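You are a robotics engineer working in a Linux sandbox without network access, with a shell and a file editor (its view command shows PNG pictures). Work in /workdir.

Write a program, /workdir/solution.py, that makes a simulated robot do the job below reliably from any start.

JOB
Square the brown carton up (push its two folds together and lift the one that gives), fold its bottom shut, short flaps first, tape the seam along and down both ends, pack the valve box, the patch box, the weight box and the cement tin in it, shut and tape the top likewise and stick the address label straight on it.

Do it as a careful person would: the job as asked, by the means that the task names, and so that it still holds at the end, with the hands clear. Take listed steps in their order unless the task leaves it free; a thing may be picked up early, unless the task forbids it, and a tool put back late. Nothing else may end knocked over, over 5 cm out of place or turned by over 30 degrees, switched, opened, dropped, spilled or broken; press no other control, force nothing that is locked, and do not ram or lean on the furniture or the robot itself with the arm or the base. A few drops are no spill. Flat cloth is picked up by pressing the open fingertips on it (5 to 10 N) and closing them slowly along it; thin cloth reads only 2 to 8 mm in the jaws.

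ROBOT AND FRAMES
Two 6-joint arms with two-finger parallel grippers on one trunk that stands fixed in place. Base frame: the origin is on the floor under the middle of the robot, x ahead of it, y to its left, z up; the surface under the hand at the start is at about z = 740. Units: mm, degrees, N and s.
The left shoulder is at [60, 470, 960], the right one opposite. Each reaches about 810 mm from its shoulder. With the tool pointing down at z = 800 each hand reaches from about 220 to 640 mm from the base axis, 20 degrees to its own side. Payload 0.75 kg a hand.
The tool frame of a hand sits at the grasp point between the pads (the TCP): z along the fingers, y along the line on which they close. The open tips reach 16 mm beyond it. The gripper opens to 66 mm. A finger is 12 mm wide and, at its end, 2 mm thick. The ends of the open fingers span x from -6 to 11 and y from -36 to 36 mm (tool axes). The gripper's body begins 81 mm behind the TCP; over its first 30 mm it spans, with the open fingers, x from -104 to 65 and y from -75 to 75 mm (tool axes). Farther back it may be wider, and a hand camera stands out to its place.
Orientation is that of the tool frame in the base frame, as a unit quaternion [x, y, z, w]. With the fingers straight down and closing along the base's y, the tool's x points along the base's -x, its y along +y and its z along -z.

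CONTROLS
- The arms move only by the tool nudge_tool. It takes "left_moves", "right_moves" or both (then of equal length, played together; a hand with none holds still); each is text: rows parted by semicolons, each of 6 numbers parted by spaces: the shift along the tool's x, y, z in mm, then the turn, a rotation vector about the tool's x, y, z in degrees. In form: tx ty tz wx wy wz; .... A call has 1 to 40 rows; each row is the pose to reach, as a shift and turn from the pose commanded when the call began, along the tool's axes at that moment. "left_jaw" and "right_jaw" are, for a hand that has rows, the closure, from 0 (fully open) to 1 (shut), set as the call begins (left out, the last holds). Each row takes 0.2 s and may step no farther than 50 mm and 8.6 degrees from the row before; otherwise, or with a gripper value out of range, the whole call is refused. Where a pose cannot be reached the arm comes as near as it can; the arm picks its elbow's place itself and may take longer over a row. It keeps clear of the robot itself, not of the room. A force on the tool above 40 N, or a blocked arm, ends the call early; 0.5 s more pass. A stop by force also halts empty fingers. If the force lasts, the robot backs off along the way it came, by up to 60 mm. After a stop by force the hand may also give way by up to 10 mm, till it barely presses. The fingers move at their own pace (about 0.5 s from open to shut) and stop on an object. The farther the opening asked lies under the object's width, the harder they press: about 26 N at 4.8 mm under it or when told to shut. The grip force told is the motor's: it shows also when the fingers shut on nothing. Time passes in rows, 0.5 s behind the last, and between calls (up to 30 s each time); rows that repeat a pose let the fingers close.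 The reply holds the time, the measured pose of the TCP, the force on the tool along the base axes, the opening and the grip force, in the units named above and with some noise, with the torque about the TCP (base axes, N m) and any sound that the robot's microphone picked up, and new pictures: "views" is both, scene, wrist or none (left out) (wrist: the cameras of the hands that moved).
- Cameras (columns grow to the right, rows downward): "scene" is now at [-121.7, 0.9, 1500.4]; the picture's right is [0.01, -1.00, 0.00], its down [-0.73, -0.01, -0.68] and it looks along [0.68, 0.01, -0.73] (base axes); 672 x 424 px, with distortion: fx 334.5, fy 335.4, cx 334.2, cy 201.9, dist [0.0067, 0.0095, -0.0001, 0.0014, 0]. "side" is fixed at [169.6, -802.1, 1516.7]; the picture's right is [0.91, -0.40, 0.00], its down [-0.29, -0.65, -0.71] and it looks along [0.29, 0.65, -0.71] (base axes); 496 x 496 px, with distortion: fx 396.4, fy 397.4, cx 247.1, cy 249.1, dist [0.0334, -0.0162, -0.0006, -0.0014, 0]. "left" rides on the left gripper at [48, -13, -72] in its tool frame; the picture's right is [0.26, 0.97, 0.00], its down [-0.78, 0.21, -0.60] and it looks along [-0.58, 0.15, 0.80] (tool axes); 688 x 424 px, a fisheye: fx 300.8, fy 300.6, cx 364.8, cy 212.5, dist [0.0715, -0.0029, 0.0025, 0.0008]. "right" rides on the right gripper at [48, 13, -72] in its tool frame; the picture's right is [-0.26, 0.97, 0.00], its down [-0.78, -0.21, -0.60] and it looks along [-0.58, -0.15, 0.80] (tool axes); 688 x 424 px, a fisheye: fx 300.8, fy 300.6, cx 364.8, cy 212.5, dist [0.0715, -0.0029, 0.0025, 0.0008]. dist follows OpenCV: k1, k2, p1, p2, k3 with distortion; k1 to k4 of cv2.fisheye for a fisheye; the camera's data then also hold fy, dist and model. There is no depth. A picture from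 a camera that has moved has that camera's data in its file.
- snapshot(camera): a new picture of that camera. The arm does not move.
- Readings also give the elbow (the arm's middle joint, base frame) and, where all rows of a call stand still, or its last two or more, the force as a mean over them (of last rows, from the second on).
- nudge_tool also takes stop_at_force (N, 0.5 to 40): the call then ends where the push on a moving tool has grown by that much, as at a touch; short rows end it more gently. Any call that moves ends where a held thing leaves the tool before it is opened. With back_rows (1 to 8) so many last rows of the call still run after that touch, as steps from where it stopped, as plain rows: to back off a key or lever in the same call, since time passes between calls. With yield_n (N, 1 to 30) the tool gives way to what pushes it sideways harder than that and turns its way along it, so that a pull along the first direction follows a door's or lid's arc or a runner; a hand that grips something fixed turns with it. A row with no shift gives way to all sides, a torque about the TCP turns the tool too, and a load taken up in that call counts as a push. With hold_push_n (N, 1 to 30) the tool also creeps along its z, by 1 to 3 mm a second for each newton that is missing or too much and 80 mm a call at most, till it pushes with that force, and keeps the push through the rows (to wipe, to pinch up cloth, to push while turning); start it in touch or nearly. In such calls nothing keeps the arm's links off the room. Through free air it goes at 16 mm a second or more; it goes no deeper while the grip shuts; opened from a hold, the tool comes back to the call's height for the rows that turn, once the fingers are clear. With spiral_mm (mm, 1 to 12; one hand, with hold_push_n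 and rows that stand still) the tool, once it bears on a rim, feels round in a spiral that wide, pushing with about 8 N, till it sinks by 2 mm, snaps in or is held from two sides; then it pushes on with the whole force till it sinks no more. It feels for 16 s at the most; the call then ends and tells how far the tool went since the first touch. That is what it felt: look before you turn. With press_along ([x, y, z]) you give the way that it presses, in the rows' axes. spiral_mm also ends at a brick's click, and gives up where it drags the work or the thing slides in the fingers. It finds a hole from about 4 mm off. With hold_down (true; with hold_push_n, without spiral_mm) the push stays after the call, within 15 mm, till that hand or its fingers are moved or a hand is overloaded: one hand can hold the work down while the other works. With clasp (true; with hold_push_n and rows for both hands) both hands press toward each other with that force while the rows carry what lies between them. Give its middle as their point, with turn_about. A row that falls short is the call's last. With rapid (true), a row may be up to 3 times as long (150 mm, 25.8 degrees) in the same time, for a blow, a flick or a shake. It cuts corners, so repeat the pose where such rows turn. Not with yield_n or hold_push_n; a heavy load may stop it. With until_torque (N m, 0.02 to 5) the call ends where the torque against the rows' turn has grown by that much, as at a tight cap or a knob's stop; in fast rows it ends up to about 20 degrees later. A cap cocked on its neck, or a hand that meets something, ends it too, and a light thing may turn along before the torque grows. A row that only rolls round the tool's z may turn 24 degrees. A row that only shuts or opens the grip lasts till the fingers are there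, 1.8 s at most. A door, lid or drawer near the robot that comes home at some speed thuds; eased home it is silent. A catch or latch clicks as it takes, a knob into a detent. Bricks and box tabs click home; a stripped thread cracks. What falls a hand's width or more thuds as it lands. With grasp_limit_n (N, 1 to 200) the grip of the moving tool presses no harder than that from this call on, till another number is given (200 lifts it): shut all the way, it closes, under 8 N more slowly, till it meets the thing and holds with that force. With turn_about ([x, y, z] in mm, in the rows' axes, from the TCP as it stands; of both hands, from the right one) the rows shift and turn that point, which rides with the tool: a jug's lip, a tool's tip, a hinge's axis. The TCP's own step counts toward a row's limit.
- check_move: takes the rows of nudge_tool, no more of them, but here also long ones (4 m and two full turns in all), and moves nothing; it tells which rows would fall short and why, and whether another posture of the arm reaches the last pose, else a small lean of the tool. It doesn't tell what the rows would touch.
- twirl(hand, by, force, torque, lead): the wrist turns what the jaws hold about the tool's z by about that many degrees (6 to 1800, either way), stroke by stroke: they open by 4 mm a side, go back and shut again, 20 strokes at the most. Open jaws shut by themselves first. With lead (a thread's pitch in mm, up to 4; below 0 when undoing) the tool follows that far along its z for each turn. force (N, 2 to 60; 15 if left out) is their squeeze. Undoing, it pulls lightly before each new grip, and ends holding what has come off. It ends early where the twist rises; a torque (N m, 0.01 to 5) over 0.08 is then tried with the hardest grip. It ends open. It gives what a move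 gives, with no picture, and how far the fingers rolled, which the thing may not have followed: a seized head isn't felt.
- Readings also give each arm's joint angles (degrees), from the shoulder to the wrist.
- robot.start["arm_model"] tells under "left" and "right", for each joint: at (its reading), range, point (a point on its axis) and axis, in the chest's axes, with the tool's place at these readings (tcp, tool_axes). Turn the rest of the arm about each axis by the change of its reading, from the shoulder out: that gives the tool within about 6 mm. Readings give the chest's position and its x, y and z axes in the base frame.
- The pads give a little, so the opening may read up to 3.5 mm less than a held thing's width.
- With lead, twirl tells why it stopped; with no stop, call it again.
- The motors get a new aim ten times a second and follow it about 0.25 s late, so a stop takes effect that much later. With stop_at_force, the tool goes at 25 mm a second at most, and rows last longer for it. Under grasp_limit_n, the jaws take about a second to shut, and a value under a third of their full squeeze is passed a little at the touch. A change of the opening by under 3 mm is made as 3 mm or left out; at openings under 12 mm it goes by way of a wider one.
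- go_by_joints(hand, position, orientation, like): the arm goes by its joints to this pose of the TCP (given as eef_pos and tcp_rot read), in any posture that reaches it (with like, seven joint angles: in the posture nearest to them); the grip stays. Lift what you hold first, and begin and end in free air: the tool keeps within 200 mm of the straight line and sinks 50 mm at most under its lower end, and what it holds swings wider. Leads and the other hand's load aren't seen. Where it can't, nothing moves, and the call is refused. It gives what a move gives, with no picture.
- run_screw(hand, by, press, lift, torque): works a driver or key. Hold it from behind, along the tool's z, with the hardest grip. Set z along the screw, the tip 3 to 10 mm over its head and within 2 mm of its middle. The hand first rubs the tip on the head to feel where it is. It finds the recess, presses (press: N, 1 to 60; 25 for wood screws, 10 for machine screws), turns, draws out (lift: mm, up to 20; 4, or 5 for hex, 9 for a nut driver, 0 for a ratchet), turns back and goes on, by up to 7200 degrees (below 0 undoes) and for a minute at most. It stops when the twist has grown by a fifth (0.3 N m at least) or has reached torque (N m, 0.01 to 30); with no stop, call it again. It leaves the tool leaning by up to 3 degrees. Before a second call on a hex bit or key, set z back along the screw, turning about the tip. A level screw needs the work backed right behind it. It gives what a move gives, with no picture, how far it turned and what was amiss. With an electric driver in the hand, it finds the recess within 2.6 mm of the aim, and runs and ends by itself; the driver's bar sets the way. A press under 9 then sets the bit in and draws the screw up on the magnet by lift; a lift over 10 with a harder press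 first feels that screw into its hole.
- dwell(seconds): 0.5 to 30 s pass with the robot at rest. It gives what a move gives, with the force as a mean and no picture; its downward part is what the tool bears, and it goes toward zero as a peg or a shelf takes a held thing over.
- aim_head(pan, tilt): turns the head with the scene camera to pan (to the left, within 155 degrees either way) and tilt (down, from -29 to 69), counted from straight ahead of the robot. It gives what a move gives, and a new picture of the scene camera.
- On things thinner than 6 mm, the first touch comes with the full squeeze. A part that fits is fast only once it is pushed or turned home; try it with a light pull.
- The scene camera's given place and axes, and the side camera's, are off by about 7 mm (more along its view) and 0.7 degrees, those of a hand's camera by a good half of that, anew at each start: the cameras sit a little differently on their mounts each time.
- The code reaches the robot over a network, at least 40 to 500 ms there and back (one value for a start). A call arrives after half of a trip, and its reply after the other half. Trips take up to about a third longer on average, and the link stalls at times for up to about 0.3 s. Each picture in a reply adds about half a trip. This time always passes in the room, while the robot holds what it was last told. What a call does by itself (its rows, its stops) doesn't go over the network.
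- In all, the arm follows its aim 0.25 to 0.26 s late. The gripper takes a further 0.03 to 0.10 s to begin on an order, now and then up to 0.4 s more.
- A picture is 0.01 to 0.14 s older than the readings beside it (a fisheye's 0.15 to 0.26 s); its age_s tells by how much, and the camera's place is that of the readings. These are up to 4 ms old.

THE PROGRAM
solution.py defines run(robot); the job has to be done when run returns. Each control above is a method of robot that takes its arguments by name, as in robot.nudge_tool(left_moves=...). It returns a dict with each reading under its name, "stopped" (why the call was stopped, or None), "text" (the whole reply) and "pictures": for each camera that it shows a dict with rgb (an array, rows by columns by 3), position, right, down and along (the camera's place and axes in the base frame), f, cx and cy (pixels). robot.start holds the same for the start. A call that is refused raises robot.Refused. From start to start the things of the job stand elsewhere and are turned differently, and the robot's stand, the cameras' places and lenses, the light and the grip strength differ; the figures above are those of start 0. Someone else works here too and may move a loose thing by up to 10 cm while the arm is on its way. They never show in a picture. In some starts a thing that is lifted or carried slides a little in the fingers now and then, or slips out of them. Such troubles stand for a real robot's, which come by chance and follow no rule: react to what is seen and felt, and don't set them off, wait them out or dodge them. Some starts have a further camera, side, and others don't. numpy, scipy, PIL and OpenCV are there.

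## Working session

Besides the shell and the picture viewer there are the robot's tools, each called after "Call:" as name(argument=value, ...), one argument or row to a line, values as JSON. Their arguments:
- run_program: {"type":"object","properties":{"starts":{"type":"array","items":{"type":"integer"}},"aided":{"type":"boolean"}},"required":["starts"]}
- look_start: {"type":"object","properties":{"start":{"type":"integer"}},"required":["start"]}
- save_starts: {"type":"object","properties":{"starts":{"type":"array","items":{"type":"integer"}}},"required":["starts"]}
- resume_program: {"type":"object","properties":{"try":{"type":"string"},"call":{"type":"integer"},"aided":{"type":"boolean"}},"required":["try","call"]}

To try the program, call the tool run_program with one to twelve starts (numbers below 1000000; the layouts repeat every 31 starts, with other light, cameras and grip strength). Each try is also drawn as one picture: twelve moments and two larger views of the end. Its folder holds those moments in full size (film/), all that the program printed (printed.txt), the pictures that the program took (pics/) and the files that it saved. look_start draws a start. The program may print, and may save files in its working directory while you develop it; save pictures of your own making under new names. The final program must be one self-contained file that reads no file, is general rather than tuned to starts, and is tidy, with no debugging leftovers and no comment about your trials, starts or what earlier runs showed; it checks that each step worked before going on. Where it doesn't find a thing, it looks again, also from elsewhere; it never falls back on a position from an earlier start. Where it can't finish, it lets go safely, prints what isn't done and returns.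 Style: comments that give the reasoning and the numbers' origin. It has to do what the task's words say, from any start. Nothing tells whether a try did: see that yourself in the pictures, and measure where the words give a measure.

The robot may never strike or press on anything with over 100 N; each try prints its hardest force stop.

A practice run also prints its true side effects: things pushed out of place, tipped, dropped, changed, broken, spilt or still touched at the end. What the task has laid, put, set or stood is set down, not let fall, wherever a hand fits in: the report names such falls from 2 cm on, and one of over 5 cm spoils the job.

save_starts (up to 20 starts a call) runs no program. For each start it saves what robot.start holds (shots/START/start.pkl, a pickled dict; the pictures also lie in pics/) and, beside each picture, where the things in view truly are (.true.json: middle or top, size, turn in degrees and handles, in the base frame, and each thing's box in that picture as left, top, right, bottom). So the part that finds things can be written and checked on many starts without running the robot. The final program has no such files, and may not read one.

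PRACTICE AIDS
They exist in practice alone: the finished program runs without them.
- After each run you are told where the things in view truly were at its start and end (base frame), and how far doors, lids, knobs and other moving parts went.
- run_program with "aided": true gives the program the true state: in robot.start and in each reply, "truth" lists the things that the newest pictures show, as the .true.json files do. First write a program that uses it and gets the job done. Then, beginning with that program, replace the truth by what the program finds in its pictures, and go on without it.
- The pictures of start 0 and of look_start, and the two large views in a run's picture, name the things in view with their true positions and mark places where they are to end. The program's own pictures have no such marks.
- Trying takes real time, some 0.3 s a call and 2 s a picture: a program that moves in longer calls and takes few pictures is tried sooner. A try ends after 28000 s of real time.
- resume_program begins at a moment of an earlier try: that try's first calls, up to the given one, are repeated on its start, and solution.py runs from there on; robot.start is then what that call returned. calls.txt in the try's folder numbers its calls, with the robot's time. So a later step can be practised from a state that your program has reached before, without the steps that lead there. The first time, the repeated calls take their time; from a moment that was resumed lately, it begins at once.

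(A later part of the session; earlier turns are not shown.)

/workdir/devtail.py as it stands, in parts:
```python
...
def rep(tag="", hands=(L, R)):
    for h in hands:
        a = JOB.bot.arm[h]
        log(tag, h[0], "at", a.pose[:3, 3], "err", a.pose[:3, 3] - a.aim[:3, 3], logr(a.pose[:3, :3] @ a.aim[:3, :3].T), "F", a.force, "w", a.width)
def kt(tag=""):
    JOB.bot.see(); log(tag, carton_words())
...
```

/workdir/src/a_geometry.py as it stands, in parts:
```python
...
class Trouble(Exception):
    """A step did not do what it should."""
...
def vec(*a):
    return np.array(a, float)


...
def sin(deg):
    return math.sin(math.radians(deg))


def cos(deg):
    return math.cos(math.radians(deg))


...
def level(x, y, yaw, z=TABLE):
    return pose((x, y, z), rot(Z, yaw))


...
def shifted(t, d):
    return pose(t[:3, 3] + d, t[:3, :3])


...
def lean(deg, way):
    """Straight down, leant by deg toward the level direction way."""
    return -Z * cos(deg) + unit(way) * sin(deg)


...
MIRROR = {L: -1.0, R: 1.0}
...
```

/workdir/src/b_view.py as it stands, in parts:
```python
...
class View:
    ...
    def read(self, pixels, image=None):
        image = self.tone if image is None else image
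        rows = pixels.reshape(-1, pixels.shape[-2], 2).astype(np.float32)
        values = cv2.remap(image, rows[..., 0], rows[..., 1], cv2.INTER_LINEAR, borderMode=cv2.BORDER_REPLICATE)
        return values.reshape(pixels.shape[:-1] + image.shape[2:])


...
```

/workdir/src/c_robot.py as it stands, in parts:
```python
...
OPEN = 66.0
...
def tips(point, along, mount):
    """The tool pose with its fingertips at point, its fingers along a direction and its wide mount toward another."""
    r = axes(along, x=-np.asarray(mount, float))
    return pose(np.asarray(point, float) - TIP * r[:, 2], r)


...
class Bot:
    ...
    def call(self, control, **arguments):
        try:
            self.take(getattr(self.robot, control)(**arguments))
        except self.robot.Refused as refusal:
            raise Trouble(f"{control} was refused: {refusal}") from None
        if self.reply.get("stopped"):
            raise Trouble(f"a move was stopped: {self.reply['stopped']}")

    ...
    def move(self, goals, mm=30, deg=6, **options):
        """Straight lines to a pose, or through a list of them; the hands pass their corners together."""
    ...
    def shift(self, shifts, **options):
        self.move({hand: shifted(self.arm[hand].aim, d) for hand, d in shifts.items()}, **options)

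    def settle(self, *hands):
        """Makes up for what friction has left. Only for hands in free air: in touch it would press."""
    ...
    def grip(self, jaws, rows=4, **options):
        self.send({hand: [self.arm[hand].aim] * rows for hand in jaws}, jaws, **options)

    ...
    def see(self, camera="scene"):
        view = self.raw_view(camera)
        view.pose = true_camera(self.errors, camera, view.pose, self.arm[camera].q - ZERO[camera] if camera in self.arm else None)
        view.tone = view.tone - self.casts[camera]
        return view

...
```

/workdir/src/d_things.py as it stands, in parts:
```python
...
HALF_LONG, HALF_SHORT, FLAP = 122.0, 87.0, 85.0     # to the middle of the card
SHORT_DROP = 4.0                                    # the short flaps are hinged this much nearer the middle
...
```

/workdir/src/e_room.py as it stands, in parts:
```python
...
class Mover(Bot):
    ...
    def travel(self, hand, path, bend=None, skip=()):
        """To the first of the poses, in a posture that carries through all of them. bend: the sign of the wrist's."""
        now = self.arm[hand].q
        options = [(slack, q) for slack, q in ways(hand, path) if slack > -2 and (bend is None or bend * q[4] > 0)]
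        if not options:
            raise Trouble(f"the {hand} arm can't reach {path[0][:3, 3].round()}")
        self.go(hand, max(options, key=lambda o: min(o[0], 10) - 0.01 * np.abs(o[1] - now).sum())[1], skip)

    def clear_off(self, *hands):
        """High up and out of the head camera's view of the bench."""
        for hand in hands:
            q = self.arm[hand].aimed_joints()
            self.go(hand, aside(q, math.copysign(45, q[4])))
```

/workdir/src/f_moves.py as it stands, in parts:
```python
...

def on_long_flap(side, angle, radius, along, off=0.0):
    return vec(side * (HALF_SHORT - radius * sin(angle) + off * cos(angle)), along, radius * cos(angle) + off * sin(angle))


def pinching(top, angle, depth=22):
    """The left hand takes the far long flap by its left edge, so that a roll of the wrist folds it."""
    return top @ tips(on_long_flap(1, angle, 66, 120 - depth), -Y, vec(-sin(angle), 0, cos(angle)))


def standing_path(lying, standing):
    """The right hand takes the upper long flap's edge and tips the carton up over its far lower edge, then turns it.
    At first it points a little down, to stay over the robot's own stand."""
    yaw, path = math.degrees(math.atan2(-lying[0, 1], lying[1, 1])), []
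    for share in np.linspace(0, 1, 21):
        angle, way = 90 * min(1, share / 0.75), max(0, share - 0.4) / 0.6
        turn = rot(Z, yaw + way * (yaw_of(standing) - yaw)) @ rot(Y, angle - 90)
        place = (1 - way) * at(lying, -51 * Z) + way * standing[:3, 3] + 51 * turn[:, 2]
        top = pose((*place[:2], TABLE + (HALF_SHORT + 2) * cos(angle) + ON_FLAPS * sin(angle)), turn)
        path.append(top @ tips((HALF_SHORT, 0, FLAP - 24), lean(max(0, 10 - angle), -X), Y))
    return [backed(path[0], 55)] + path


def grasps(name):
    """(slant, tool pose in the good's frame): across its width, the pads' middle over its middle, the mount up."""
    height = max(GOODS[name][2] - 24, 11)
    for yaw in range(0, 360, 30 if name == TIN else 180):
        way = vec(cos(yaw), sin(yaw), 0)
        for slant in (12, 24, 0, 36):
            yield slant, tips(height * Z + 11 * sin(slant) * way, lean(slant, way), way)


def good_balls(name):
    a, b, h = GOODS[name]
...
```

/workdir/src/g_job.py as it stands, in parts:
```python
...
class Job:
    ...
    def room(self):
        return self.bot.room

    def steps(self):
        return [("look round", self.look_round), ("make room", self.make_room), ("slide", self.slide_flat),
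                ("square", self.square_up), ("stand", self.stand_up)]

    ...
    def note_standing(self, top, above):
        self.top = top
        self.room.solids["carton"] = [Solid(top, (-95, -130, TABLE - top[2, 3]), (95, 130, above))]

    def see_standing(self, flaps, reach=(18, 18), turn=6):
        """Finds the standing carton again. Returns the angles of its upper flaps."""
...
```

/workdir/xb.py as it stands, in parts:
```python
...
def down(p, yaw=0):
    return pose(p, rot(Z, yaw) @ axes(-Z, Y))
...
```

```bash
cd /workdir && cat build.py devtail.py last.sh t0.py mont.py x1.py
```

```text
# build.py final | build.py dev [stop=K] [from=RUN[_start]:STAGE] [exp=file] [letgo=1]
import sys,glob,pickle,base64,zlib,re
src=''.join(open(f).read() for f in sorted(glob.glob('/workdir/src/*.py')))
opt=dict(a.split('=') for a in sys.argv[2:])
if sys.argv[1]=='final':
    # lines that end in "# dev" are logging for development only
    src=''.join(l for l in src.splitlines(True) if not l.rstrip().endswith('# dev'))
else:
    res=None
    if 'from' in opt:
        r,k=opt['from'].split(':'); d=glob.glob('/workdir/runs/%s*'%r); assert len(d)==1,d
        b=open('%s/stage%02d.pkl'%(d[0],int(k)),'rb').read(); res=base64.b64encode(zlib.compress(b))
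        print('resume try',d[0].split('/')[-1],'call',pickle.loads(b)[1])
    src+=open('/workdir/devtail.py').read()+'RESUME = %r\nSTOP = %s\nLETGO = %s\n'%(res,opt.get('stop',99),opt.get('letgo',0))
    if 'exp' in opt: src+=open(opt['exp']).read()
open('/workdir/solution.py','w').write(src); compile(src,'solution.py','exec'); print(len(src.splitlines()),'lines')


# ======== development harness (not part of the final program)
import base64, pickle, time, traceback, zlib
np.set_printoptions(precision=1, suppress=True, linewidth=220)
LOG = open("log.txt", "w")
def log(*a):
    print("#%d" % Spy.n, *a, file=LOG); LOG.flush()
class Spy:
    n = 0; T = {}
    def __init__(s, robot):
        s.r = robot; s.start = robot.start; s.Refused = robot.Refused; s.note(robot.start)
    def note(s, o):
        if o.get("pictures") and "truth" in o:
            Spy.T = {t["name"] + ("2" if t["name"] == "spare tape roll" and t["centre"][1] < -100 else ""): t for t in o["truth"]}
            pickle.dump(Spy.T, open("truth%03d.pkl" % Spy.n, "wb"))
    def __getattr__(s, name):
        def f(**k):
            try: o = getattr(s.r, name)(**k)
            except s.r.Refused as e:
                log("REFUSED", name, str(e)[:200]); raise
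            Spy.n += 1; s.note(o)
            extra = [l for l in o["text"].split("\n") if not l.startswith(("t:", "left_", "right_", "chest", "head", "left joints", "right joints", "taken", "stop", "picture", "scene", "left:", "right:"))]
            if extra or o.get("stopped"): log(name, str(o.get("stopped") or "")[:160], " | ".join(extra)[:200])
            return o
        return f
def freeze(o):
    if isinstance(o, (Spy, View)): return None
    if isinstance(o, dict): return {k: freeze(v) for k, v in o.items() if k != "reply"}
    if type(o) in (list, tuple): return type(o)(freeze(v) for v in o)
    if type(o).__name__ in globals() and hasattr(o, "__dict__"): return {"__class__": type(o).__name__, **freeze(vars(o))}
    return o
def thaw(o):
    if isinstance(o, dict):
        d = {k: thaw(v) for k, v in o.items() if k != "__class__"}
        if "__class__" not in o: return d
        c = globals()[o["__class__"]]; x = c.__new__(c); vars(x).update(d); return x
    if type(o) in (list, tuple): return type(o)(thaw(v) for v in o)
    return o
def truth_carton(T):
    th = None
    for n, s in (("left", 1), ("right", 1), ("back", -1)):
        t = T.get("brown carton %s wall" % n)
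        if t: th = t["now"] if s > 0 else 180 - t["now"]
    if th is None: th = 90
    c, s = cos(th), sin(th)
    v = vec(-c, s, 0); n = vec(s, c, 0)
    mid = {"front": -85 * v - 1.75 * Y, "back": 85 * v + 1.75 * Y, "left": 120 * X + 1.75 * n, "right": -120 * X - 1.75 * n}
    a, b = [], []
    for k, m in mid.items():
        t = T.get("brown carton" if k == "front" else "brown carton %s wall" % k)
        if t: a.append(m); b.append(t["centre"])
        for e, sg in (("top", 1), ("bottom", -1)):
            t = T.get("brown carton %s %s flap" % (k, e))
            if t: a.append(m + sg * Z * (51 if k in ("front", "back") else 47)); b.append(t["pivot"])
    if len(a) < 3: return None, th
    a, b = np.array(a), np.array(b, float)
    r = Rotation.align_vectors(b - b.mean(0), a - a.mean(0))[0].as_matrix()
    return pose(b.mean(0) - r @ a.mean(0), r), th
def carton_words():
    T = Spy.T; K, th = truth_carton(T)
    if K is None: return "no carton in truth"
    fl = " ".join("%s%s=%d" % (k[0] if k != "back" else "k", e[0], T["brown carton %s %s flap" % (k, e)]["now"]) for e in ("bottom", "top") for k in ("left", "right", "front", "back") if "brown carton %s %s flap" % (k, e) in T)
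    return "K %s yaw %.1f l_z %.2f h_z %.2f th %.0f %s" % (K[:3, 3], wrap(yaw_of(K) - 90, 180), K[2, 0], K[2, 2], th, fl)
def rep(tag="", hands=(L, R)):
    for h in hands:
        a = JOB.bot.arm[h]
        log(tag, h[0], "at", a.pose[:3, 3], "err", a.pose[:3, 3] - a.aim[:3, 3], logr(a.pose[:3, :3] @ a.aim[:3, :3].T), "F", a.force, "w", a.width)
def kt(tag=""):
    JOB.bot.see(); log(tag, carton_words())
_see = Bot.see
def see(self, camera="scene"):
    v = _see(self, camera)
    cv2.imwrite("s%03d_%s.png" % (Spy.n, camera), v.rgb[:, :, ::-1])
    pickle.dump(({k: x for k, x in vars(v).items() if k not in ("rgb", "tone")}, self.casts[camera], {h: a.pose for h, a in self.arm.items()}), open("s%03d_%s.pkl" % (Spy.n, camera), "wb"))
    return v
Bot.see = see
_print = print
def print(*a, **k):
    if "file" not in k: log("PRINT", *a)
    _print(*a, **k)
def run(robot):
    global JOB
    spy = Spy(robot); first = 0
    if RESUME:
        first, Spy.n, zero, state = pickle.loads(zlib.decompress(base64.b64decode(RESUME)))
        ZERO.update(zero); JOB = thaw(state); JOB.bot.robot = spy; JOB.bot.take(robot.start)
    else:
        JOB = Job(spy)
    steps = JOB.steps()
    names = [s.__name__ for _, s in steps]
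    for k in range(first, len(steps)):
        if k >= STOP: break
        t0 = time.process_time()
        try:
            steps[k][1]()
        except Exception as e:
            log("FAILED", k, names[k], repr(e), [(f.name, f.lineno) for f in traceback.extract_tb(e.__traceback__)][1:])
            _print("FAILED", k, names[k], repr(e)[:200])
            if isinstance(e, Trouble) and LETGO: JOB.let_go()
            return
        log("=== done", k, names[k], "cpu %.0f" % (time.process_time() - t0), "t", JOB.bot.reply.get("t"))
        pickle.dump((k + 1, Spy.n, dict(ZERO), freeze(JOB)), open("stage%02d.pkl" % (k + 1), "wb"))
    if "experiment" in globals():
        try: experiment(JOB)
        except Exception as e:
            log("FAILED experiment", repr(e), [(f.name, f.lineno) for f in traceback.extract_tb(e.__traceback__)][1:])
        pickle.dump((min(STOP, len(steps)), Spy.n, dict(ZERO), freeze(JOB)), open("stage99.pkl", "wb"))
#!/bin/bash
# last.sh [width] [grep -v pattern]
cd /workdir; D=$(ls -d runs/* | tail -1); ln -sfn $D cur; echo $D $(date +%H:%M); grep -vE "${2:-^$}" $D/log.txt 2>/dev/null | sed "s/ [lrfk][bt]=-\?[01]\b//g" | cut -c1-${1:-200}; grep -A8 Traceback $D/printed.txt | cut -c1-200
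import json,glob,pickle,os,sys,time
for f in sorted(glob.glob('/workdir/src/*.py')): exec(compile(open(f).read(),f,'exec'))
from lt import truth
np.set_printoptions(precision=1,suppress=True,linewidth=200)
def load(f,cast=True):
    f=f[:-4] if f.endswith('.png') else f
    d=json.load(open(f+'.json')); d['rgb']=cv2.imread(f+'.png')[:,:,::-1].copy(); v=View(d)
    if cast: v.tone-=colour_cast([v])
    return v
def draw(v,lines,panels=(),im=None,col=(0,255,255),s=1):
    im=cv2.resize(v.rgb[:,:,::-1],None,fx=s,fy=s,interpolation=cv2.INTER_CUBIC) if im is None else im
    p,_=dots(np.array(lines),dot_counts(np.array(lines),7)); p=p[unhidden(v.eye,p,panels)]
    for u in (v.pixel(p)+0.5)*s:
        if 0<=u[0]<im.shape[1] and 0<=u[1]<im.shape[0]: im[int(u[1]),int(u[0])]=col
    return im
def save(ims,name='a',cols=None):
    cols=cols or len(ims); ims=list(ims)
    h=max(i.shape[0] for i in ims); w=max(i.shape[1] for i in ims)
    ims=[cv2.copyMakeBorder(i,0,h-i.shape[0],0,w-i.shape[1],0) for i in ims]
    while len(ims)%cols: ims.append(np.zeros((h,w,3),np.uint8))
    cv2.imwrite(f'/workdir/v/{name}.png',np.vstack([np.hstack(ims[k:k+cols]) for k in range(0,len(ims),cols)]))
def crop(v,im,c,w=130,h=80,s=1):
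    u=(v.pixel(np.array(c,float))*s).astype(int); w*=s; h*=s
    return cv2.copyMakeBorder(im,h,h,w,w,0)[max(0,u[1]):u[1]+2*h,max(0,u[0]):u[0]+2*w]
def survey(d):
    vs,casts,T=pickle.load(open(f'/workdir/runs/{d}/survey.pkl','rb')); out=[]
    names=[L,R]*2+['scene']+[L,R]*6+['scene']*9
    for w,name in zip(vs,names):
        v=View.__new__(View); vars(v).update(w); r,g,b=np.moveaxis(np.log(v.rgb.astype(np.float32)+4),2,0)
        v.tone=np.dstack([r-g,g-b,(r+g+b)/3])-casts[name]; v.name=name; out.append(v)
    A={}
    for f in sorted(glob.glob(f'/workdir/runs/{d}/truth*.pkl')): A.update(pickle.load(open(f,'rb')))
    return out,A
def shot(d,n):
    f=glob.glob(f'/workdir/runs/{d}*/s{n:03d}_*.pkl')[0]; w,cast,arms=pickle.load(open(f,'rb'))
    v=View.__new__(View); vars(v).update(w); v.rgb=cv2.imread(f[:-3]+'png')[:,:,::-1].copy()
    r,g,b=np.moveaxis(np.log(v.rgb.astype(np.float32)+4),2,0); v.tone=np.dstack([r-g,g-b,(r+g+b)/3])-cast; v.arms=arms
    t=os.path.dirname(f)+f'/truth{n:03d}.pkl'; v.T=pickle.load(open(t,'rb')) if os.path.exists(t) else {}
    return v
import sys,cv2,numpy as np
# usage: mont.py out cols scale files...
out,cols,sc=sys.argv[1],int(sys.argv[2]),float(sys.argv[3])
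ims=[]
for f in sys.argv[4:]:
    crop=None
    if ':' in f: f,c=f.split(':'); crop=[int(v) for v in c.split(',')]
    im=cv2.imread(f)
    if crop: im=im[crop[1]:crop[3],crop[0]:crop[2]]
    im=cv2.resize(im,None,fx=sc,fy=sc,interpolation=cv2.INTER_CUBIC if sc>1 else cv2.INTER_AREA)
    cv2.putText(im,f.split('/')[-1][:-4],(2,12),0,0.45,(0,255,255),1); ims.append(im)
h=max(i.shape[0] for i in ims); w=max(i.shape[1] for i in ims)
ims=[cv2.copyMakeBorder(i,0,h-i.shape[0],0,w-i.shape[1],0) for i in ims]
while len(ims)%cols: ims.append(np.zeros((h,w,3),np.uint8))
cv2.imwrite(out,np.vstack([np.hstack(ims[k:k+cols]) for k in range(0,len(ims),cols)]))

def experiment(J):
    bot = J.bot
    middle = J.see_lying(level(368, -265, -2), (-30, -15, 0))
    for top, hold in ((135, 0), (135, 8), (135, 25), (145, 0), (145, 8)):
        a0 = 90 + J.skew
        path = [shearing(middle, a0, 45)] + [shearing(middle, a) for a in np.linspace(a0, top, 16)]
        for h in (L, R): bot.travel(h, [shifted(path[0][h], 60 * Z)] + [p[h] for p in path])
        bot.move({h: [p[h] for p in path] for h in (L, R)}, mm=12, rest=2)
        kt("bent %d %d" % (top, hold)); rep()
        if hold: bot.call("dwell", seconds=hold)
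        bot.move({h: [shearing(middle, 110, 3)[h], shearing(middle, 85, 10)[h], shearing(middle, 85, 50)[h], shifted(shearing(middle, 85, 50)[h], 60 * Z)] for h in (L, R)}, mm=12)
        kt("free")
        middle = J.see_lying(middle, (-15, 0, 15))
        bot.call("dwell", seconds=10); kt("later")
```

```bash
cd /workdir && cat exp15.py; echo -------; cat exp18.py; echo ------; cat exp27.py; echo -----; sed -n '/def tipat/,$p' xb.py
```

```text
def run(robot):
    b = Bot(robot, **RES)
    b.goto({L: shifted(b.cmd[L], vec(0, 120, 100)), R: shifted(b.cmd[R], vec(0, -40, 120))}, left_jaw=0)
    W = top_frame(kt(b))
    wedge = lambda z: W @ tipat((5, 0, z), lean(10, X), -X)
    def pinch(s, e, a, depth=22, up=1):
        ar = math.radians(a); d = vec(-s * math.sin(ar), 0, math.cos(ar))
        return W @ tipat(long_pt(s, a, 66, e * (120 - depth), 0), -e * Y, up * d)
    A = lambda a, depth=22: pinch(1, 1, a, depth)
    B = lambda a, depth=22: pinch(-1, -1, a, depth, -1)
    b.goto({R: wedge(110)}, right_jaw=0)
    enter(b, L, [A(0, -40)] + [A(a) for a in range(0, 91, 10)])
    b.move({R: wedge(45)}, fix=1)
    b.move({R: wedge(-16)}, mm=6)
    b.jaw(R, b.o["right_grip_width"] - 2.5, 2)
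    b.move({R: wedge(-33)}, mm=4); b.rep("wedged", [R]); W = top_frame(kt(b))
    b.move({L: A(0)}, mm=15, views="wrist"); b.jaw(L, 0); b.rep("pinch", [L]); kt(b)
    through(b, [{L: A(a)} for a in range(0, 26, 5)]); kt(b); b.rep("25")
    through(b, [{L: A(a)} for a in range(30, 56, 5)]); kt(b); b.rep("55")
    b.jaw(R, 10); kt(b)
    b.move({R: shifted(b.cmd[R], -130 * b.cmd[R][:3, 2])}, mm=15); kt(b)
    through(b, [{L: A(a)} for a in range(60, 96, 5)]); W = top_frame(kt(b)); b.rep("95", [L])
    b.move({R: shifted(b.cmd[R], vec(0, -160, 0))}, right_jaw=0)
    enter(b, R, [B(0, -40)] + [B(a) for a in range(0, 91, 10)])
    b.move({R: B(0)}, mm=15); b.jaw(R, 0); b.rep("pinch", [R]); kt(b)
    through(b, [{R: B(a)} for a in range(0, 46, 5)]); kt(b); b.rep("45")
    through(b, [{R: B(a)} for a in range(50, 96, 5)]); kt(b); b.rep("95"); b.call("snapshot", camera="side")
    b.call("dwell", seconds=3)
    b.send({L: [A(a) for a in range(90, 44, -5)], R: [B(a) for a in range(90, 44, -5)]}); kt(b)
    b.send({L: [A(45)] * 3, R: [B(45)] * 3}, left_jaw=J(30), right_jaw=J(30)); kt(b)
    b.move({L: A(45, -40), R: B(45, -40)}, mm=15); kt(b)
-------
def run(robot):
    b = Bot(robot, **RES)
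    b.goto({L: shifted(b.cmd[L], vec(0, 120, 100)), R: shifted(b.cmd[R], vec(0, -40, 120))}, left_jaw=0)
    W = top_frame(kt(b))
    wedge = lambda z: W @ tipat((5, 0, z), lean(10, X), -X)
    def pinch(s, e, a, depth=22, up=1):
        ar = math.radians(a); d = vec(-s * math.sin(ar), 0, math.cos(ar))
        return W @ tipat(long_pt(s, a, 66, e * (120 - depth), 0), -e * Y, up * d)
    A = lambda a, depth=22: pinch(1, 1, a, depth, -1)
    B = lambda a, depth=22: pinch(-1, -1, a, depth, -1)
    b.goto({R: wedge(110)}, right_jaw=0)
    W1 = pose((430, -185, 927), rot(Z, 38)); enter(b, L, [A(0, -40)] + [A(a) for a in list(range(0, 91, 10)) + [70, 45]] + [blend(W, W1, f) @ inv(W) @ A(45) for f in np.linspace(0, 1, 8)])
    b.move({R: wedge(45)}, fix=1)
    b.move({R: wedge(-16)}, mm=6)
    b.jaw(R, b.o["right_grip_width"] - 2.5, 2)
    b.move({R: wedge(-33)}, mm=4); b.rep("wedged", [R]); W = top_frame(kt(b))
    b.move({L: A(0)}, mm=15); b.jaw(L, 0); b.rep("pinch", [L]); kt(b)
    through(b, [{L: A(a)} for a in range(0, 26, 5)]); b.rep("25")
    through(b, [{L: A(a)} for a in range(30, 56, 5)]); b.rep("55")
    b.jaw(R, 10); kt(b)
    b.move({R: shifted(b.cmd[R], -130 * b.cmd[R][:3, 2])}, mm=15); kt(b)
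    through(b, [{L: A(a)} for a in range(60, 86, 5)]); W = top_frame(kt(b)); b.rep("95", [L])
    b.move({R: shifted(b.cmd[R], vec(0, -160, 0))}, right_jaw=0)
    enter(b, R, [B(0, -40)] + [B(a) for a in range(0, 91, 10)])
    b.move({R: B(0)}, mm=15); b.jaw(R, 0); b.rep("pinch", [R]); kt(b)
    through(b, [{R: B(a)} for a in range(0, 46, 5)]); b.rep("45")
    through(b, [{R: B(a)} for a in range(50, 86, 5)]); b.rep("95")
    b.call("dwell", seconds=3)
    b.send({L: [A(a) for a in range(80, 44, -5)], R: [B(a) for a in range(80, 44, -5)]}); kt(b)
    b.jaw(R, 30); b.move({R: pinch(-1, -1, 45, -40, -1)}, mm=15)
    b.move({R: shifted(b.cmd[R], vec(0, -10, 80))}, right_jaw=J(50)); b.jump(R, pose((400, -430, 950), axes(lean(30, X), -Y)))
    W1 = pose((430, -185, 927), rot(Z, 38))
    rel = inv(W) @ b.cmd[L]
    b.send({L: [blend(W, W1, f) @ rel for f in np.linspace(0, 1, 16)[1:]]}); W = top_frame(kt(b))
    b.jaw(L, 30); b.move({L: A(45, -40)}, mm=15)
    hold = lambda z: W @ tipat((0, 85, z), lean(45, -Y), -Y)
    b.move({L: shifted(b.cmd[L], vec(0, 20, 50))}, left_jaw=0)
    enter(b, L, [hold(90), hold(40), hold(-10)])
    b.move({L: hold(55)}); b.move({L: hold(-14)}, mm=8); b.rep("hold", [L]); W = top_frame(kt(b))
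    G = gun_frame(dict(centre=[493, -432, 769], yaw=31)); H = grip2(35, -192); g = G @ H
    enter(b, R, [shifted(g, 110 * Z), g])
    b.move({R: shifted(g, 40 * Z)}, fix=1); b.move({R: g}, mm=10, fix=1); b.rep("at", [R])
    b.jaw(R, 0); b.rep("shut", [R])
    for dz in (40, 50, 60, 60):
        b.move({R: shifted(b.cmd[R], dz * Z)}, mm=10, views="scene"); b.rep("lift", [R]); H = gun_in_hand(b)
    b.call("snapshot", camera="side"); b.call("snapshot", camera="right")
------
def run(robot):
    b = Bot(robot, **RES)
    W = top_frame(kt(b))
    b.move({R: shifted(b.cmd[R], vec(0, 0, 110))}); b.move({R: shifted(b.cmd[R], vec(0, -300, 60))})
    b.move({L: shifted(b.cmd[L], 90 * Z)}, mm=15)
    b.goto({L: look(L, at(W, (30, 230, 130)), at(W, (0, 90, 0)), -Z)}, views="both", left_jaw=0)
    b.goto({L: look(L, at(W, (0, 150, 170)), at(W, (0, 20, 0)), -Z)}, views="wrist")
-----
def tipat(p, z, x):
    r = axes(z, x=np.array(x, float))
    return pose(np.array(p, float) - 16 * r[:, 2], r)
def lean(deg, d):
    return -Z * math.cos(math.radians(deg)) + unit(d) * math.sin(math.radians(deg))
def state(b):
    b.call("snapshot", camera="scene")
def gun_frame(t):
    r = rot(Z, t["yaw"])
    return pose(np.array(t["centre"]) + r @ vec(141.5, -50.5, 0), r)
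def gun_grip(phi, x, z=-5):
    return pose((x, 33, z), axes(lean(phi, X), Y))
def gun_at(p, alpha, travel=-X):
    a = math.radians(alpha); t = unit(travel)
    xg = -t * math.cos(a) - Z * math.sin(a); zg = np.cross(Z, t)
    return pose(p, np.column_stack([xg, np.cross(zg, xg), zg]))

def truth_carton(T):
    """Frame of the carton (x long: right->left wall, y: front->back wall, z: bottom->top) and wall angle from the truth."""
    th = None
    for n, s in (("left", 1), ("right", 1), ("back", -1)):
        t = T.get("brown carton %s wall" % n)
        if t: th = t["now"] if s > 0 else 180 - t["now"]
    if th is None: th = 90
    c, s = math.cos(math.radians(th)), math.sin(math.radians(th))
    v = vec(-c, s, 0); n = vec(s, c, 0)
    mid = {"front": -85 * v - 1.75 * Y, "back": 85 * v + 1.75 * Y, "left": 120 * X + 1.75 * n, "right": -120 * X - 1.75 * n}
    a, b = [], []
    for k, m in mid.items():
        t = T.get("brown carton" if k == "front" else "brown carton %s wall" % k)
        if t: a.append(m); b.append(t["centre"])
        for e, sg in (("top", 1), ("bottom", -1)):
            t = T.get("brown carton %s %s flap" % (k, e))
            if t: a.append(m + sg * Z * (51 if k in ("front", "back") else 47)); b.append(t["pivot"])
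    a, b = np.array(a), np.array(b, float)
    r = Rotation.align_vectors(b - b.mean(0), a - a.mean(0))[0].as_matrix()
    return pose(b.mean(0) - r @ a.mean(0), r), th
def kt(b, tag=""):
    state(b); K, th = truth_carton(b.T)
    fl = " ".join("%s%s=%d" % (k[0] if k != "back" else "k", e[0], b.T["brown carton %s %s flap" % (k, e)]["now"]) for e in ("bottom", "top") for k in ("left", "right", "front", "back") if "brown carton %s %s flap" % (k, e) in b.T)
    log("    #%d %s K" % (b.n, tag), K[:3, 3], "l", K[:3, 0] * 10, "h", K[:3, 2] * 10, "th %.0f" % th, fl)
    return K
def clasp_poses(K, jaw, up, tilt, half, off=(0, 0, 0)):
    """Hands on the end walls; jaw: direction (carton frame) of the line of the two tips; up: side toward which the wrists are raised (and where the mount is)."""
    out = {}
    for h, s in ((L, 1), (R, -1)):
        s = s * (1 if K[1, 0] > 0 else -1)
        z = -s * X * math.cos(math.radians(abs(tilt))) - np.sign(tilt or 1) * np.array(up) * math.sin(math.radians(abs(tilt)))
        out[h] = K @ tipat(s * half * X + np.array(off, float), z, -np.array(up, float))
    return out
def clasp2(K, mount, half, off=(0, 0, 0), tw=0, th=0):
    """Tips spread along the carton's y. mount: +-1, side (carton z) of the camera mount. tw: wrists raised toward +y, th: toward +z."""
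    out = {}
    for h, s in ((L, 1), (R, -1)):
        s = s * (1 if K[1, 0] > 0 else -1)
        z = -s * X - math.tan(math.radians(tw)) * Y - math.tan(math.radians(th)) * Z
        out[h] = K @ tipat(s * half * X + np.array(off, float), z, -mount * Z)
    return out
def flap_tip(K, side, end, ang, r, gap=3.5, along=0):
    """Point on the outer face of a flap. side: outward normal of its wall (carton frame), end: +-1 (carton z)."""
    side = np.array(side, float); short = abs(side[0]) > 0.5
    hinge = side * (121.75 if short else 86.75) + end * Z * (47 if short else 51) + along * np.cross(Z, side)
    a = math.radians(ang)
    d = end * Z * math.cos(a) - side * math.sin(a); n = side * math.cos(a) + end * Z * math.sin(a)
    return at(K, hinge + r * d + gap * n)

J = lambda g: float(np.clip(1 - g / 66, 0, 1))
def top_frame(K):
    """W: middle of the upper opening at the long hinges' height; y along the seam (to the left), z up."""
    y = unit(K[:3, 0] * [1, 1, 0]); y = y * np.sign(y[1])
    return pose(K[:3, 3] + 51 * Z, np.column_stack([np.cross(y, Z), y, Z]))
def through(b, ts, **kw):
    return b.send({h: b.line(b.cmd[h], ts[0][h]) + [t[h] for t in ts[1:]] for h in ts[0]}, **kw)
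def long_pt(s, a, r, y, gp=2):
    ar = math.radians(a)
    return vec(s * (86.75 - r * math.sin(ar) + gp * math.cos(ar)), y, r * math.cos(ar) + gp * math.sin(ar))

def track(h, poses, q):
    """Joint angles along the poses from q on, or None where they break."""
    out = []
    for t in poses:
        q2 = ik(h, t, q)
        if q2 is None or np.abs(q2 - q).max() > 50: return None
        out.append(q2); q = q2
    return out
def enter(b, h, poses):
    """Go by joints to the first pose, in the posture that carries through all of them."""
    ok = [t for t in (track(h, poses, q) for q in ik_all(h, poses[0])) if t]
    assert ok, "no posture %s %s" % (h, [ik_all(h, p) for p in (poses[0], poses[-1])])
    best = min(ok, key=lambda t: np.abs(t[0] - b.q[h]).sum())
    log("   enter", h, best[0], best[-1])
    return b.jump(h, poses[0], best[0])
def grip2(phi, x, z=-5):
    return pose((x, 33, z), axes(lean(phi, X), -Y))
def gun_in_hand(b, SL=0):
    t = b.T.get("red tape gun")
    if not t: log("   no gun"); return None
    c, h = (at(inv(b.pose[R]), p) for p in (t["centre"], t["handles"][0])); d = c - h
    phi = math.degrees(math.atan2(d[2], d[0])); slip = math.degrees(math.asin(-d[1] / norm(d))) - 10
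    r = axes(lean(phi, X), -Y).T @ rot(Z, -slip * SL)
    G = pose(h - r @ vec(-235, 34, 0), r)
    log("   gun phi %.1f slip %.1f tcp in gun" % (phi, slip), inv(G)[:3, 3], "tilt", t["tilt"])
    return inv(G)
```

```bash
cd /workdir && cat exp26.py; echo ------; cat exp22.py; echo; ls runs | tail -20; cat mock.py
```

```text
def run(robot):
    b = Bot(robot, **RES)
    W = top_frame(kt(b)); H = pose((-199, 30, -14.3), axes(lean(45.6, X), -Y))
    off = np.zeros(3)
    P = lambda s, z, beta: W @ gun_at(vec(0, s, z) + off, beta, Y) @ H
    def rep(tag):
        g = inv(W) @ b.pose[R] @ inv(H)
        state(b); K, _ = truth_carton(b.T); H2 = gun_in_hand(b, -1)
        log("#%d %s roller" % (b.n, tag), g[:3, 3], b.o["right_grip_width"], "true", (inv(top_frame(K)) @ b.pose[R] @ inv(H2))[:3, 3], "K", K[:3, 3], "off", off)
    def go(s, z, beta, **kw):
        b.move({R: P(s, z, beta)}, **kw)
        off[0] += 0.5 * (0 - (inv(W) @ b.pose[R] @ inv(H))[0, 3])
    off[0] = -8
    for s, beta in ((-20, 75), (20, 68), (60, 60)):
        go(s, -2, beta, mm=10, deg=2)
    rep("top")
    go(95, -4, 52, mm=8, deg=2); rep("top"); go(130, -6, 40, mm=8, deg=2); rep("end")
    go(138, 15, 30, mm=6, deg=2); rep("off")
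    go(132, 14, 20, mm=6, deg=2); rep("down")
    go(105, 14, 20, mm=4); rep("press")
    go(105, -12, 20, mm=4); rep("press")
    b.move({R: P(130, -15, 40)}, mm=6, deg=3); rep("off")
    b.move({R: P(130, -20, 58)}, mm=6, deg=3); rep("tilt")
    b.move({R: P(180, -20, 58)}, mm=6, deg=3); rep("away")
    b.call("snapshot", camera="side")
------
def run(robot):
    b = Bot(robot, **RES)
    W = top_frame(kt(b))
    G = gun_frame(dict(centre=[493, -432, 769], yaw=31)); g = G @ pose((-194, 34, -9), axes(lean(49, X), -Y))
    b.move({R: shifted(b.cmd[R], vec(-70, -60, 60))})
    b.goto({R: shifted(g, vec(-30, -40, 260))})
    b.move({R: shifted(g, 50 * Z)})
    b.move({R: shifted(g, 0 * Z)}, mm=6)
    b.jaw(R, 50); b.move({R: shifted(g, 120 * Z)})
    b.goto({R: look(R, at(W, (-90, -240, 50)), at(W, (0, -122, -100)), -Z)}, views="wrist", right_jaw=0)

060_start8
061_start8
062_start8
063_start8
064_start8
065_start8
066_start0
066_start13
066_start22
066_start24
066_start4
067_start0
068_start0
069_start0
070_start0
071_start0
072_start0
073_start0
074_start0
075_start0
# offline check of the planning on the 31 layouts (start pictures, uncalibrated)
exec(open('t0.py').read())
class Spy: T={}; n=0
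def log(*a):
    if VERB or a[0]=='plan': print(*a,end=' ')
def carton_words(): return ''
VERB=0
def job_for(n):
    v=load(f'shots/{n}/pics/000_scene'); T=truth(n); J=Job.__new__(Job); J.bot=Mover.__new__(Mover); J.bot.room=Room(); J.goods={}; J.packed=[]
    J.see_flat(v,(450,-20,0),(140,180),36)
    t=T.get('brown carton'); off=np.zeros(3)
    if t: F=level(*t['centre'][:2],t['yaw']+90)@pose((0,121,0)); off[:2]=F[:2,3]-J.flat[:2,3]; J.flat=F
    v.pose[:3,3]+=off
    for name in GOODS:
        t=T.get(name); J.note_good(name,level(*t['centre'][:2],t['yaw']) if t else find_good(v,name,on_bench)[0][1])
    t=T['address label']; J.label=level(*t['centre'][:2],t['yaw']+90,815); J.room.solids['feeder']=feeder_solids(J.label)
    t=T.get('red tape gun'); g=level(*t['centre'][:2],t['yaw'],769)@pose((141.5,-50.5,0)) if t else find_gun(v)
    if g is None: print('no gun',n); g=J.flat@pose((170,-450,29),rot(Z,0))
    J.note_gun(g)
    t=T.get('spare tape roll'); 
    J.room.map_bench(v,[at(f,corners_of(k)) for k,f in J.goods.items()]+[at(J.label,block((-58,90),(-62,62),(-75,0))),at(g,np.vstack([ring(-105,59,56,(-29,29)),HANDLE,block((-180,12),(-12,32),(-29,26))]))])
    fr,le=J.room.front,J.room.left
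    J.room.solids['spares']=[Solid(level(fr+215,y,0),(-57,-57,0),(57,57,50),57) for y in (le-100,le-1170)]
    return J
def sketch(J,n,s=0.25):
    im=np.full((int(480*s),int(1250*s),3),255,np.uint8); px=lambda p:(int((560-p[1])*s),int((700-p[0])*s))
    cv2.rectangle(im,px((J.room.front,J.room.left)),px((900,-900)),(200,200,200),1)
    for b in J.sweep[::3]: im[min(im.shape[0]-1,max(0,px(b)[1])),min(im.shape[1]-1,max(0,px(b)[0]))]=(255,200,120)
    for k,ss in J.room.solids.items():
        for so in ss:
            if k in('stand','back'): continue
            h=so.half; P=at(inv(so.into),np.vstack([ring(i*h[0],j*h[1],so.round_by,[0],12) for i in(1,-1) for j in(1,-1)]))
            cv2.polylines(im,[cv2.convexHull(np.array([px(p) for p in P]))],True,{VALVE:(0,160,0),PATCH:(0,0,255),WEIGHT:(255,0,0),TIN:(0,200,200)}.get(k,(60,60,60)),1)
    cv2.putText(im,str(n),(2,12),0,0.4,(0,0,0)); im[0]=0; im[:,0]=0
    return im
if __name__=='__main__':
    ims=[]
    for n in ([int(a) for a in sys.argv[1:]] or range(31)):
        f=f'/tmp/job{n}.pkl'
        if not os.path.exists(f): pickle.dump(job_for(n),open(f,'wb'))
        J=pickle.load(open(f,'rb')); t0=time.time(); moved=[]
        def park(name):
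            g,b,there=J.parking(name); moved.append(name[:3]); J.note_good(name,there)
        J.park=park
        try: J.make_room(); r='ok'
        except Trouble as e: r=str(e)
        if hasattr(J,'sweep'):
            sp=J.squaring_spot; print(n,r,moved,'%.0fs'%(time.time()-t0)); ims.append(sketch(J,n))
        else: print(n,r)
    save(ims,'a',5)
```

```bash
cd /workdir && python3 - <<'E'
import re
p='src/f_moves.py'; s=open(p).read()
old=s[s.index('def on_long_flap'):s.index('def standing_path')]
new='''def on_long_flap(side, angle, radius, along, off=0.0):
    return vec(side * (HALF_SHORT - radius * sin(angle) + off * cos(angle)), along, radius * cos(angle) + off * sin(angle))


def pushing_short(top, hand, angle, off=3.5):
    """Both open fingertips on the outside of the short flap at that hand's end, 60 mm from its hinge."""
    side = -MIRROR[hand]
    point = (0, side * (HALF_LONG - 60 * sin(angle) + off * cos(angle)), 60 * cos(angle) + off * sin(angle) - SHORT_DROP)
    return top @ tips(point, lean(35, -side * Y), side * Y)


def wedging(top, height):
    """The right hand's open fingers between the short flaps' edges. The lean lifts its mount over the far long flap."""
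    return top @ tips((5, 0, height), lean(10, X), X)


def pinching(top, angle, depth=22):
    """The left hand takes the far long flap by its left edge, so that a roll of the wrist folds it."""
    return top @ tips(on_long_flap(1, angle, 66, 120 - depth), -Y, vec(-sin(angle), 0, cos(angle)))


def straddling(top, angle, along, off=-1.0):
    """The right hand's open fingers lie across the seam: one tip folds the near long flap, the other ends on the far one."""
    return top @ tips(on_long_flap(-1, angle, HALF_SHORT - OPEN / 2, along, off) + OPEN / 2 * X, lean(10, Y), -Y)


def holding_seam(top, height):
    """The left hand's open fingers, one on each long flap; it leans far over to leave the gun room."""
    return top @ tips((0, 15, height), lean(58, -Y), -Z)


'''
s=s.replace(old,new); open(p,'w').write(s)
p='src/g_job.py'; s=open(p).read()
s=s.replace('''("square", self.square_up), ("stand", self.stand_up)]''','''("square", self.square_up), ("stand", self.stand_up), ("short", self.fold_short), ("long", self.fold_long)]''')
s+='''
    # ------------------------------------------------------------ folding

    def fold_short(self):
        """Both short flaps at once, so that the pushes cancel; far past level and held there, as they spring back."""
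        bot = self.bot
        arcs = {hand: [pushing_short(self.top, hand, angle) for angle in range(0, 121, 10)] for hand in (L, R)}
        for hand in (L, R):
            bot.travel(hand, [pushing_short(self.top, hand, 0, 40)] + arcs[hand])
        bot.grip({L: OPEN, R: OPEN}, 1)
        bot.settle(L, R)
        bot.move(arcs, mm=8)
        kt("short"); rep()  # dev
        bot.call("dwell", seconds=10)
        bot.move({hand: [pushing_short(self.top, hand, angle, off) for angle, off in ((100, 4), (80, 6), (50, 15), (20, 50))]
                  for hand in (L, R)}, mm=15)
        bot.clear_off(L, R)
        flaps = self.see_standing((65, 65, 0, 0))
        if flaps[:2].min() < 45:
            raise Trouble("the short flaps don't stay folded")

    def fold_long(self):
        """The short flaps have to be level, or the long ones jam on them: the right fingers wedge them down."""
        bot, top, left, right = self.bot, self.top, self.bot.arm[L], self.bot.arm[R]
        bot.travel(R, [wedging(top, 120), wedging(top, -33), straddling(top, 0, 60), straddling(top, 90, 60), straddling(top, 90, -45)])
        bot.travel(L, [pinching(top, 0, -45)] + [pinching(top, angle) for angle in (0, 40, 80)])
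        bot.move({R: wedging(top, 45)}, jaws={R: OPEN})
        bot.settle(L, R)
        bot.move({R: wedging(top, -16)}, mm=6)
        # A little give in the jaws keeps the flaps' edges from snapping past level.
        bot.grip({R: right.width - 2.5}, 2)
        bot.move({R: wedging(top, -33)}, mm=4)
        kt("wedged"); rep("", [R])  # dev
        bot.move({L: pinching(top, 0)}, mm=15)
        bot.grip({L: 0}, grasp_limit_n=200)
        rep("pinch", [L])  # dev
        bot.move({L: [pinching(top, angle) for angle in range(5, 56, 5)]})
        kt("55"); rep()  # dev
        bot.grip({R: 10})
        bot.move({R: wedging(top, 110)}, mm=15)
        bot.move({L: [pinching(top, angle) for angle in range(60, 81, 5)]})
        kt("80"); rep("", [L])  # dev
        # The near flap is pushed close to the left hand, which keeps the carton from sliding and turning.
        beside = straddling(top, 0, 60, 28)
        bot.move({R: [shifted(beside, 56 * Z), beside]}, mm=20, deg=8, jaws={R: OPEN})
        bot.move({R: [straddling(top, angle, 60) for angle in range(0, 81, 10)]}, mm=6)
        kt("near"); rep()  # dev
        bot.call("dwell", seconds=5)
        bot.move({R: [straddling(top, 60, 60, 3), straddling(top, 40, 60, 14), straddling(top, 30, 60, 24), straddling(top, 30, -45, 24)]}, mm=15)
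        kt("over"); rep("", [R])  # dev
        bot.move({R: [straddling(top, angle, -45) for angle in (40, 50, 60, 68)]}, mm=6)
        bot.move({L: pinching(top, 66)}, deg=4)
        bot.grip({L: 22})
        kt("hand over"); rep()  # dev
        bot.move({L: pinching(top, 66, -45)}, mm=12)
        bot.move({R: [straddling(top, 80, -45), straddling(top, 90, -45), straddling(top, 90, -45, -10)]}, mm=5, rest=2)
        kt("shut"); rep("", [R])  # dev
        self.note_standing(top, 2)
        bot.grip({L: OPEN}, 1)
        bot.travel(L, [holding_seam(top, 50), holding_seam(top, -35)])
        bot.settle(L)
        bot.move({L: holding_seam(top, -30)}, mm=8, rest=2)
        kt("held"); rep()  # dev
        bot.shift({R: 70 * Z}, mm=12)
        kt("alone"); rep("", [L])  # dev
        bot.see(L)  # dev
'''
open(p,'w').write(s)
E
python3 build.py dev from=075:5
```

```text
resume try 075_start0 call 116
1746 lines
```

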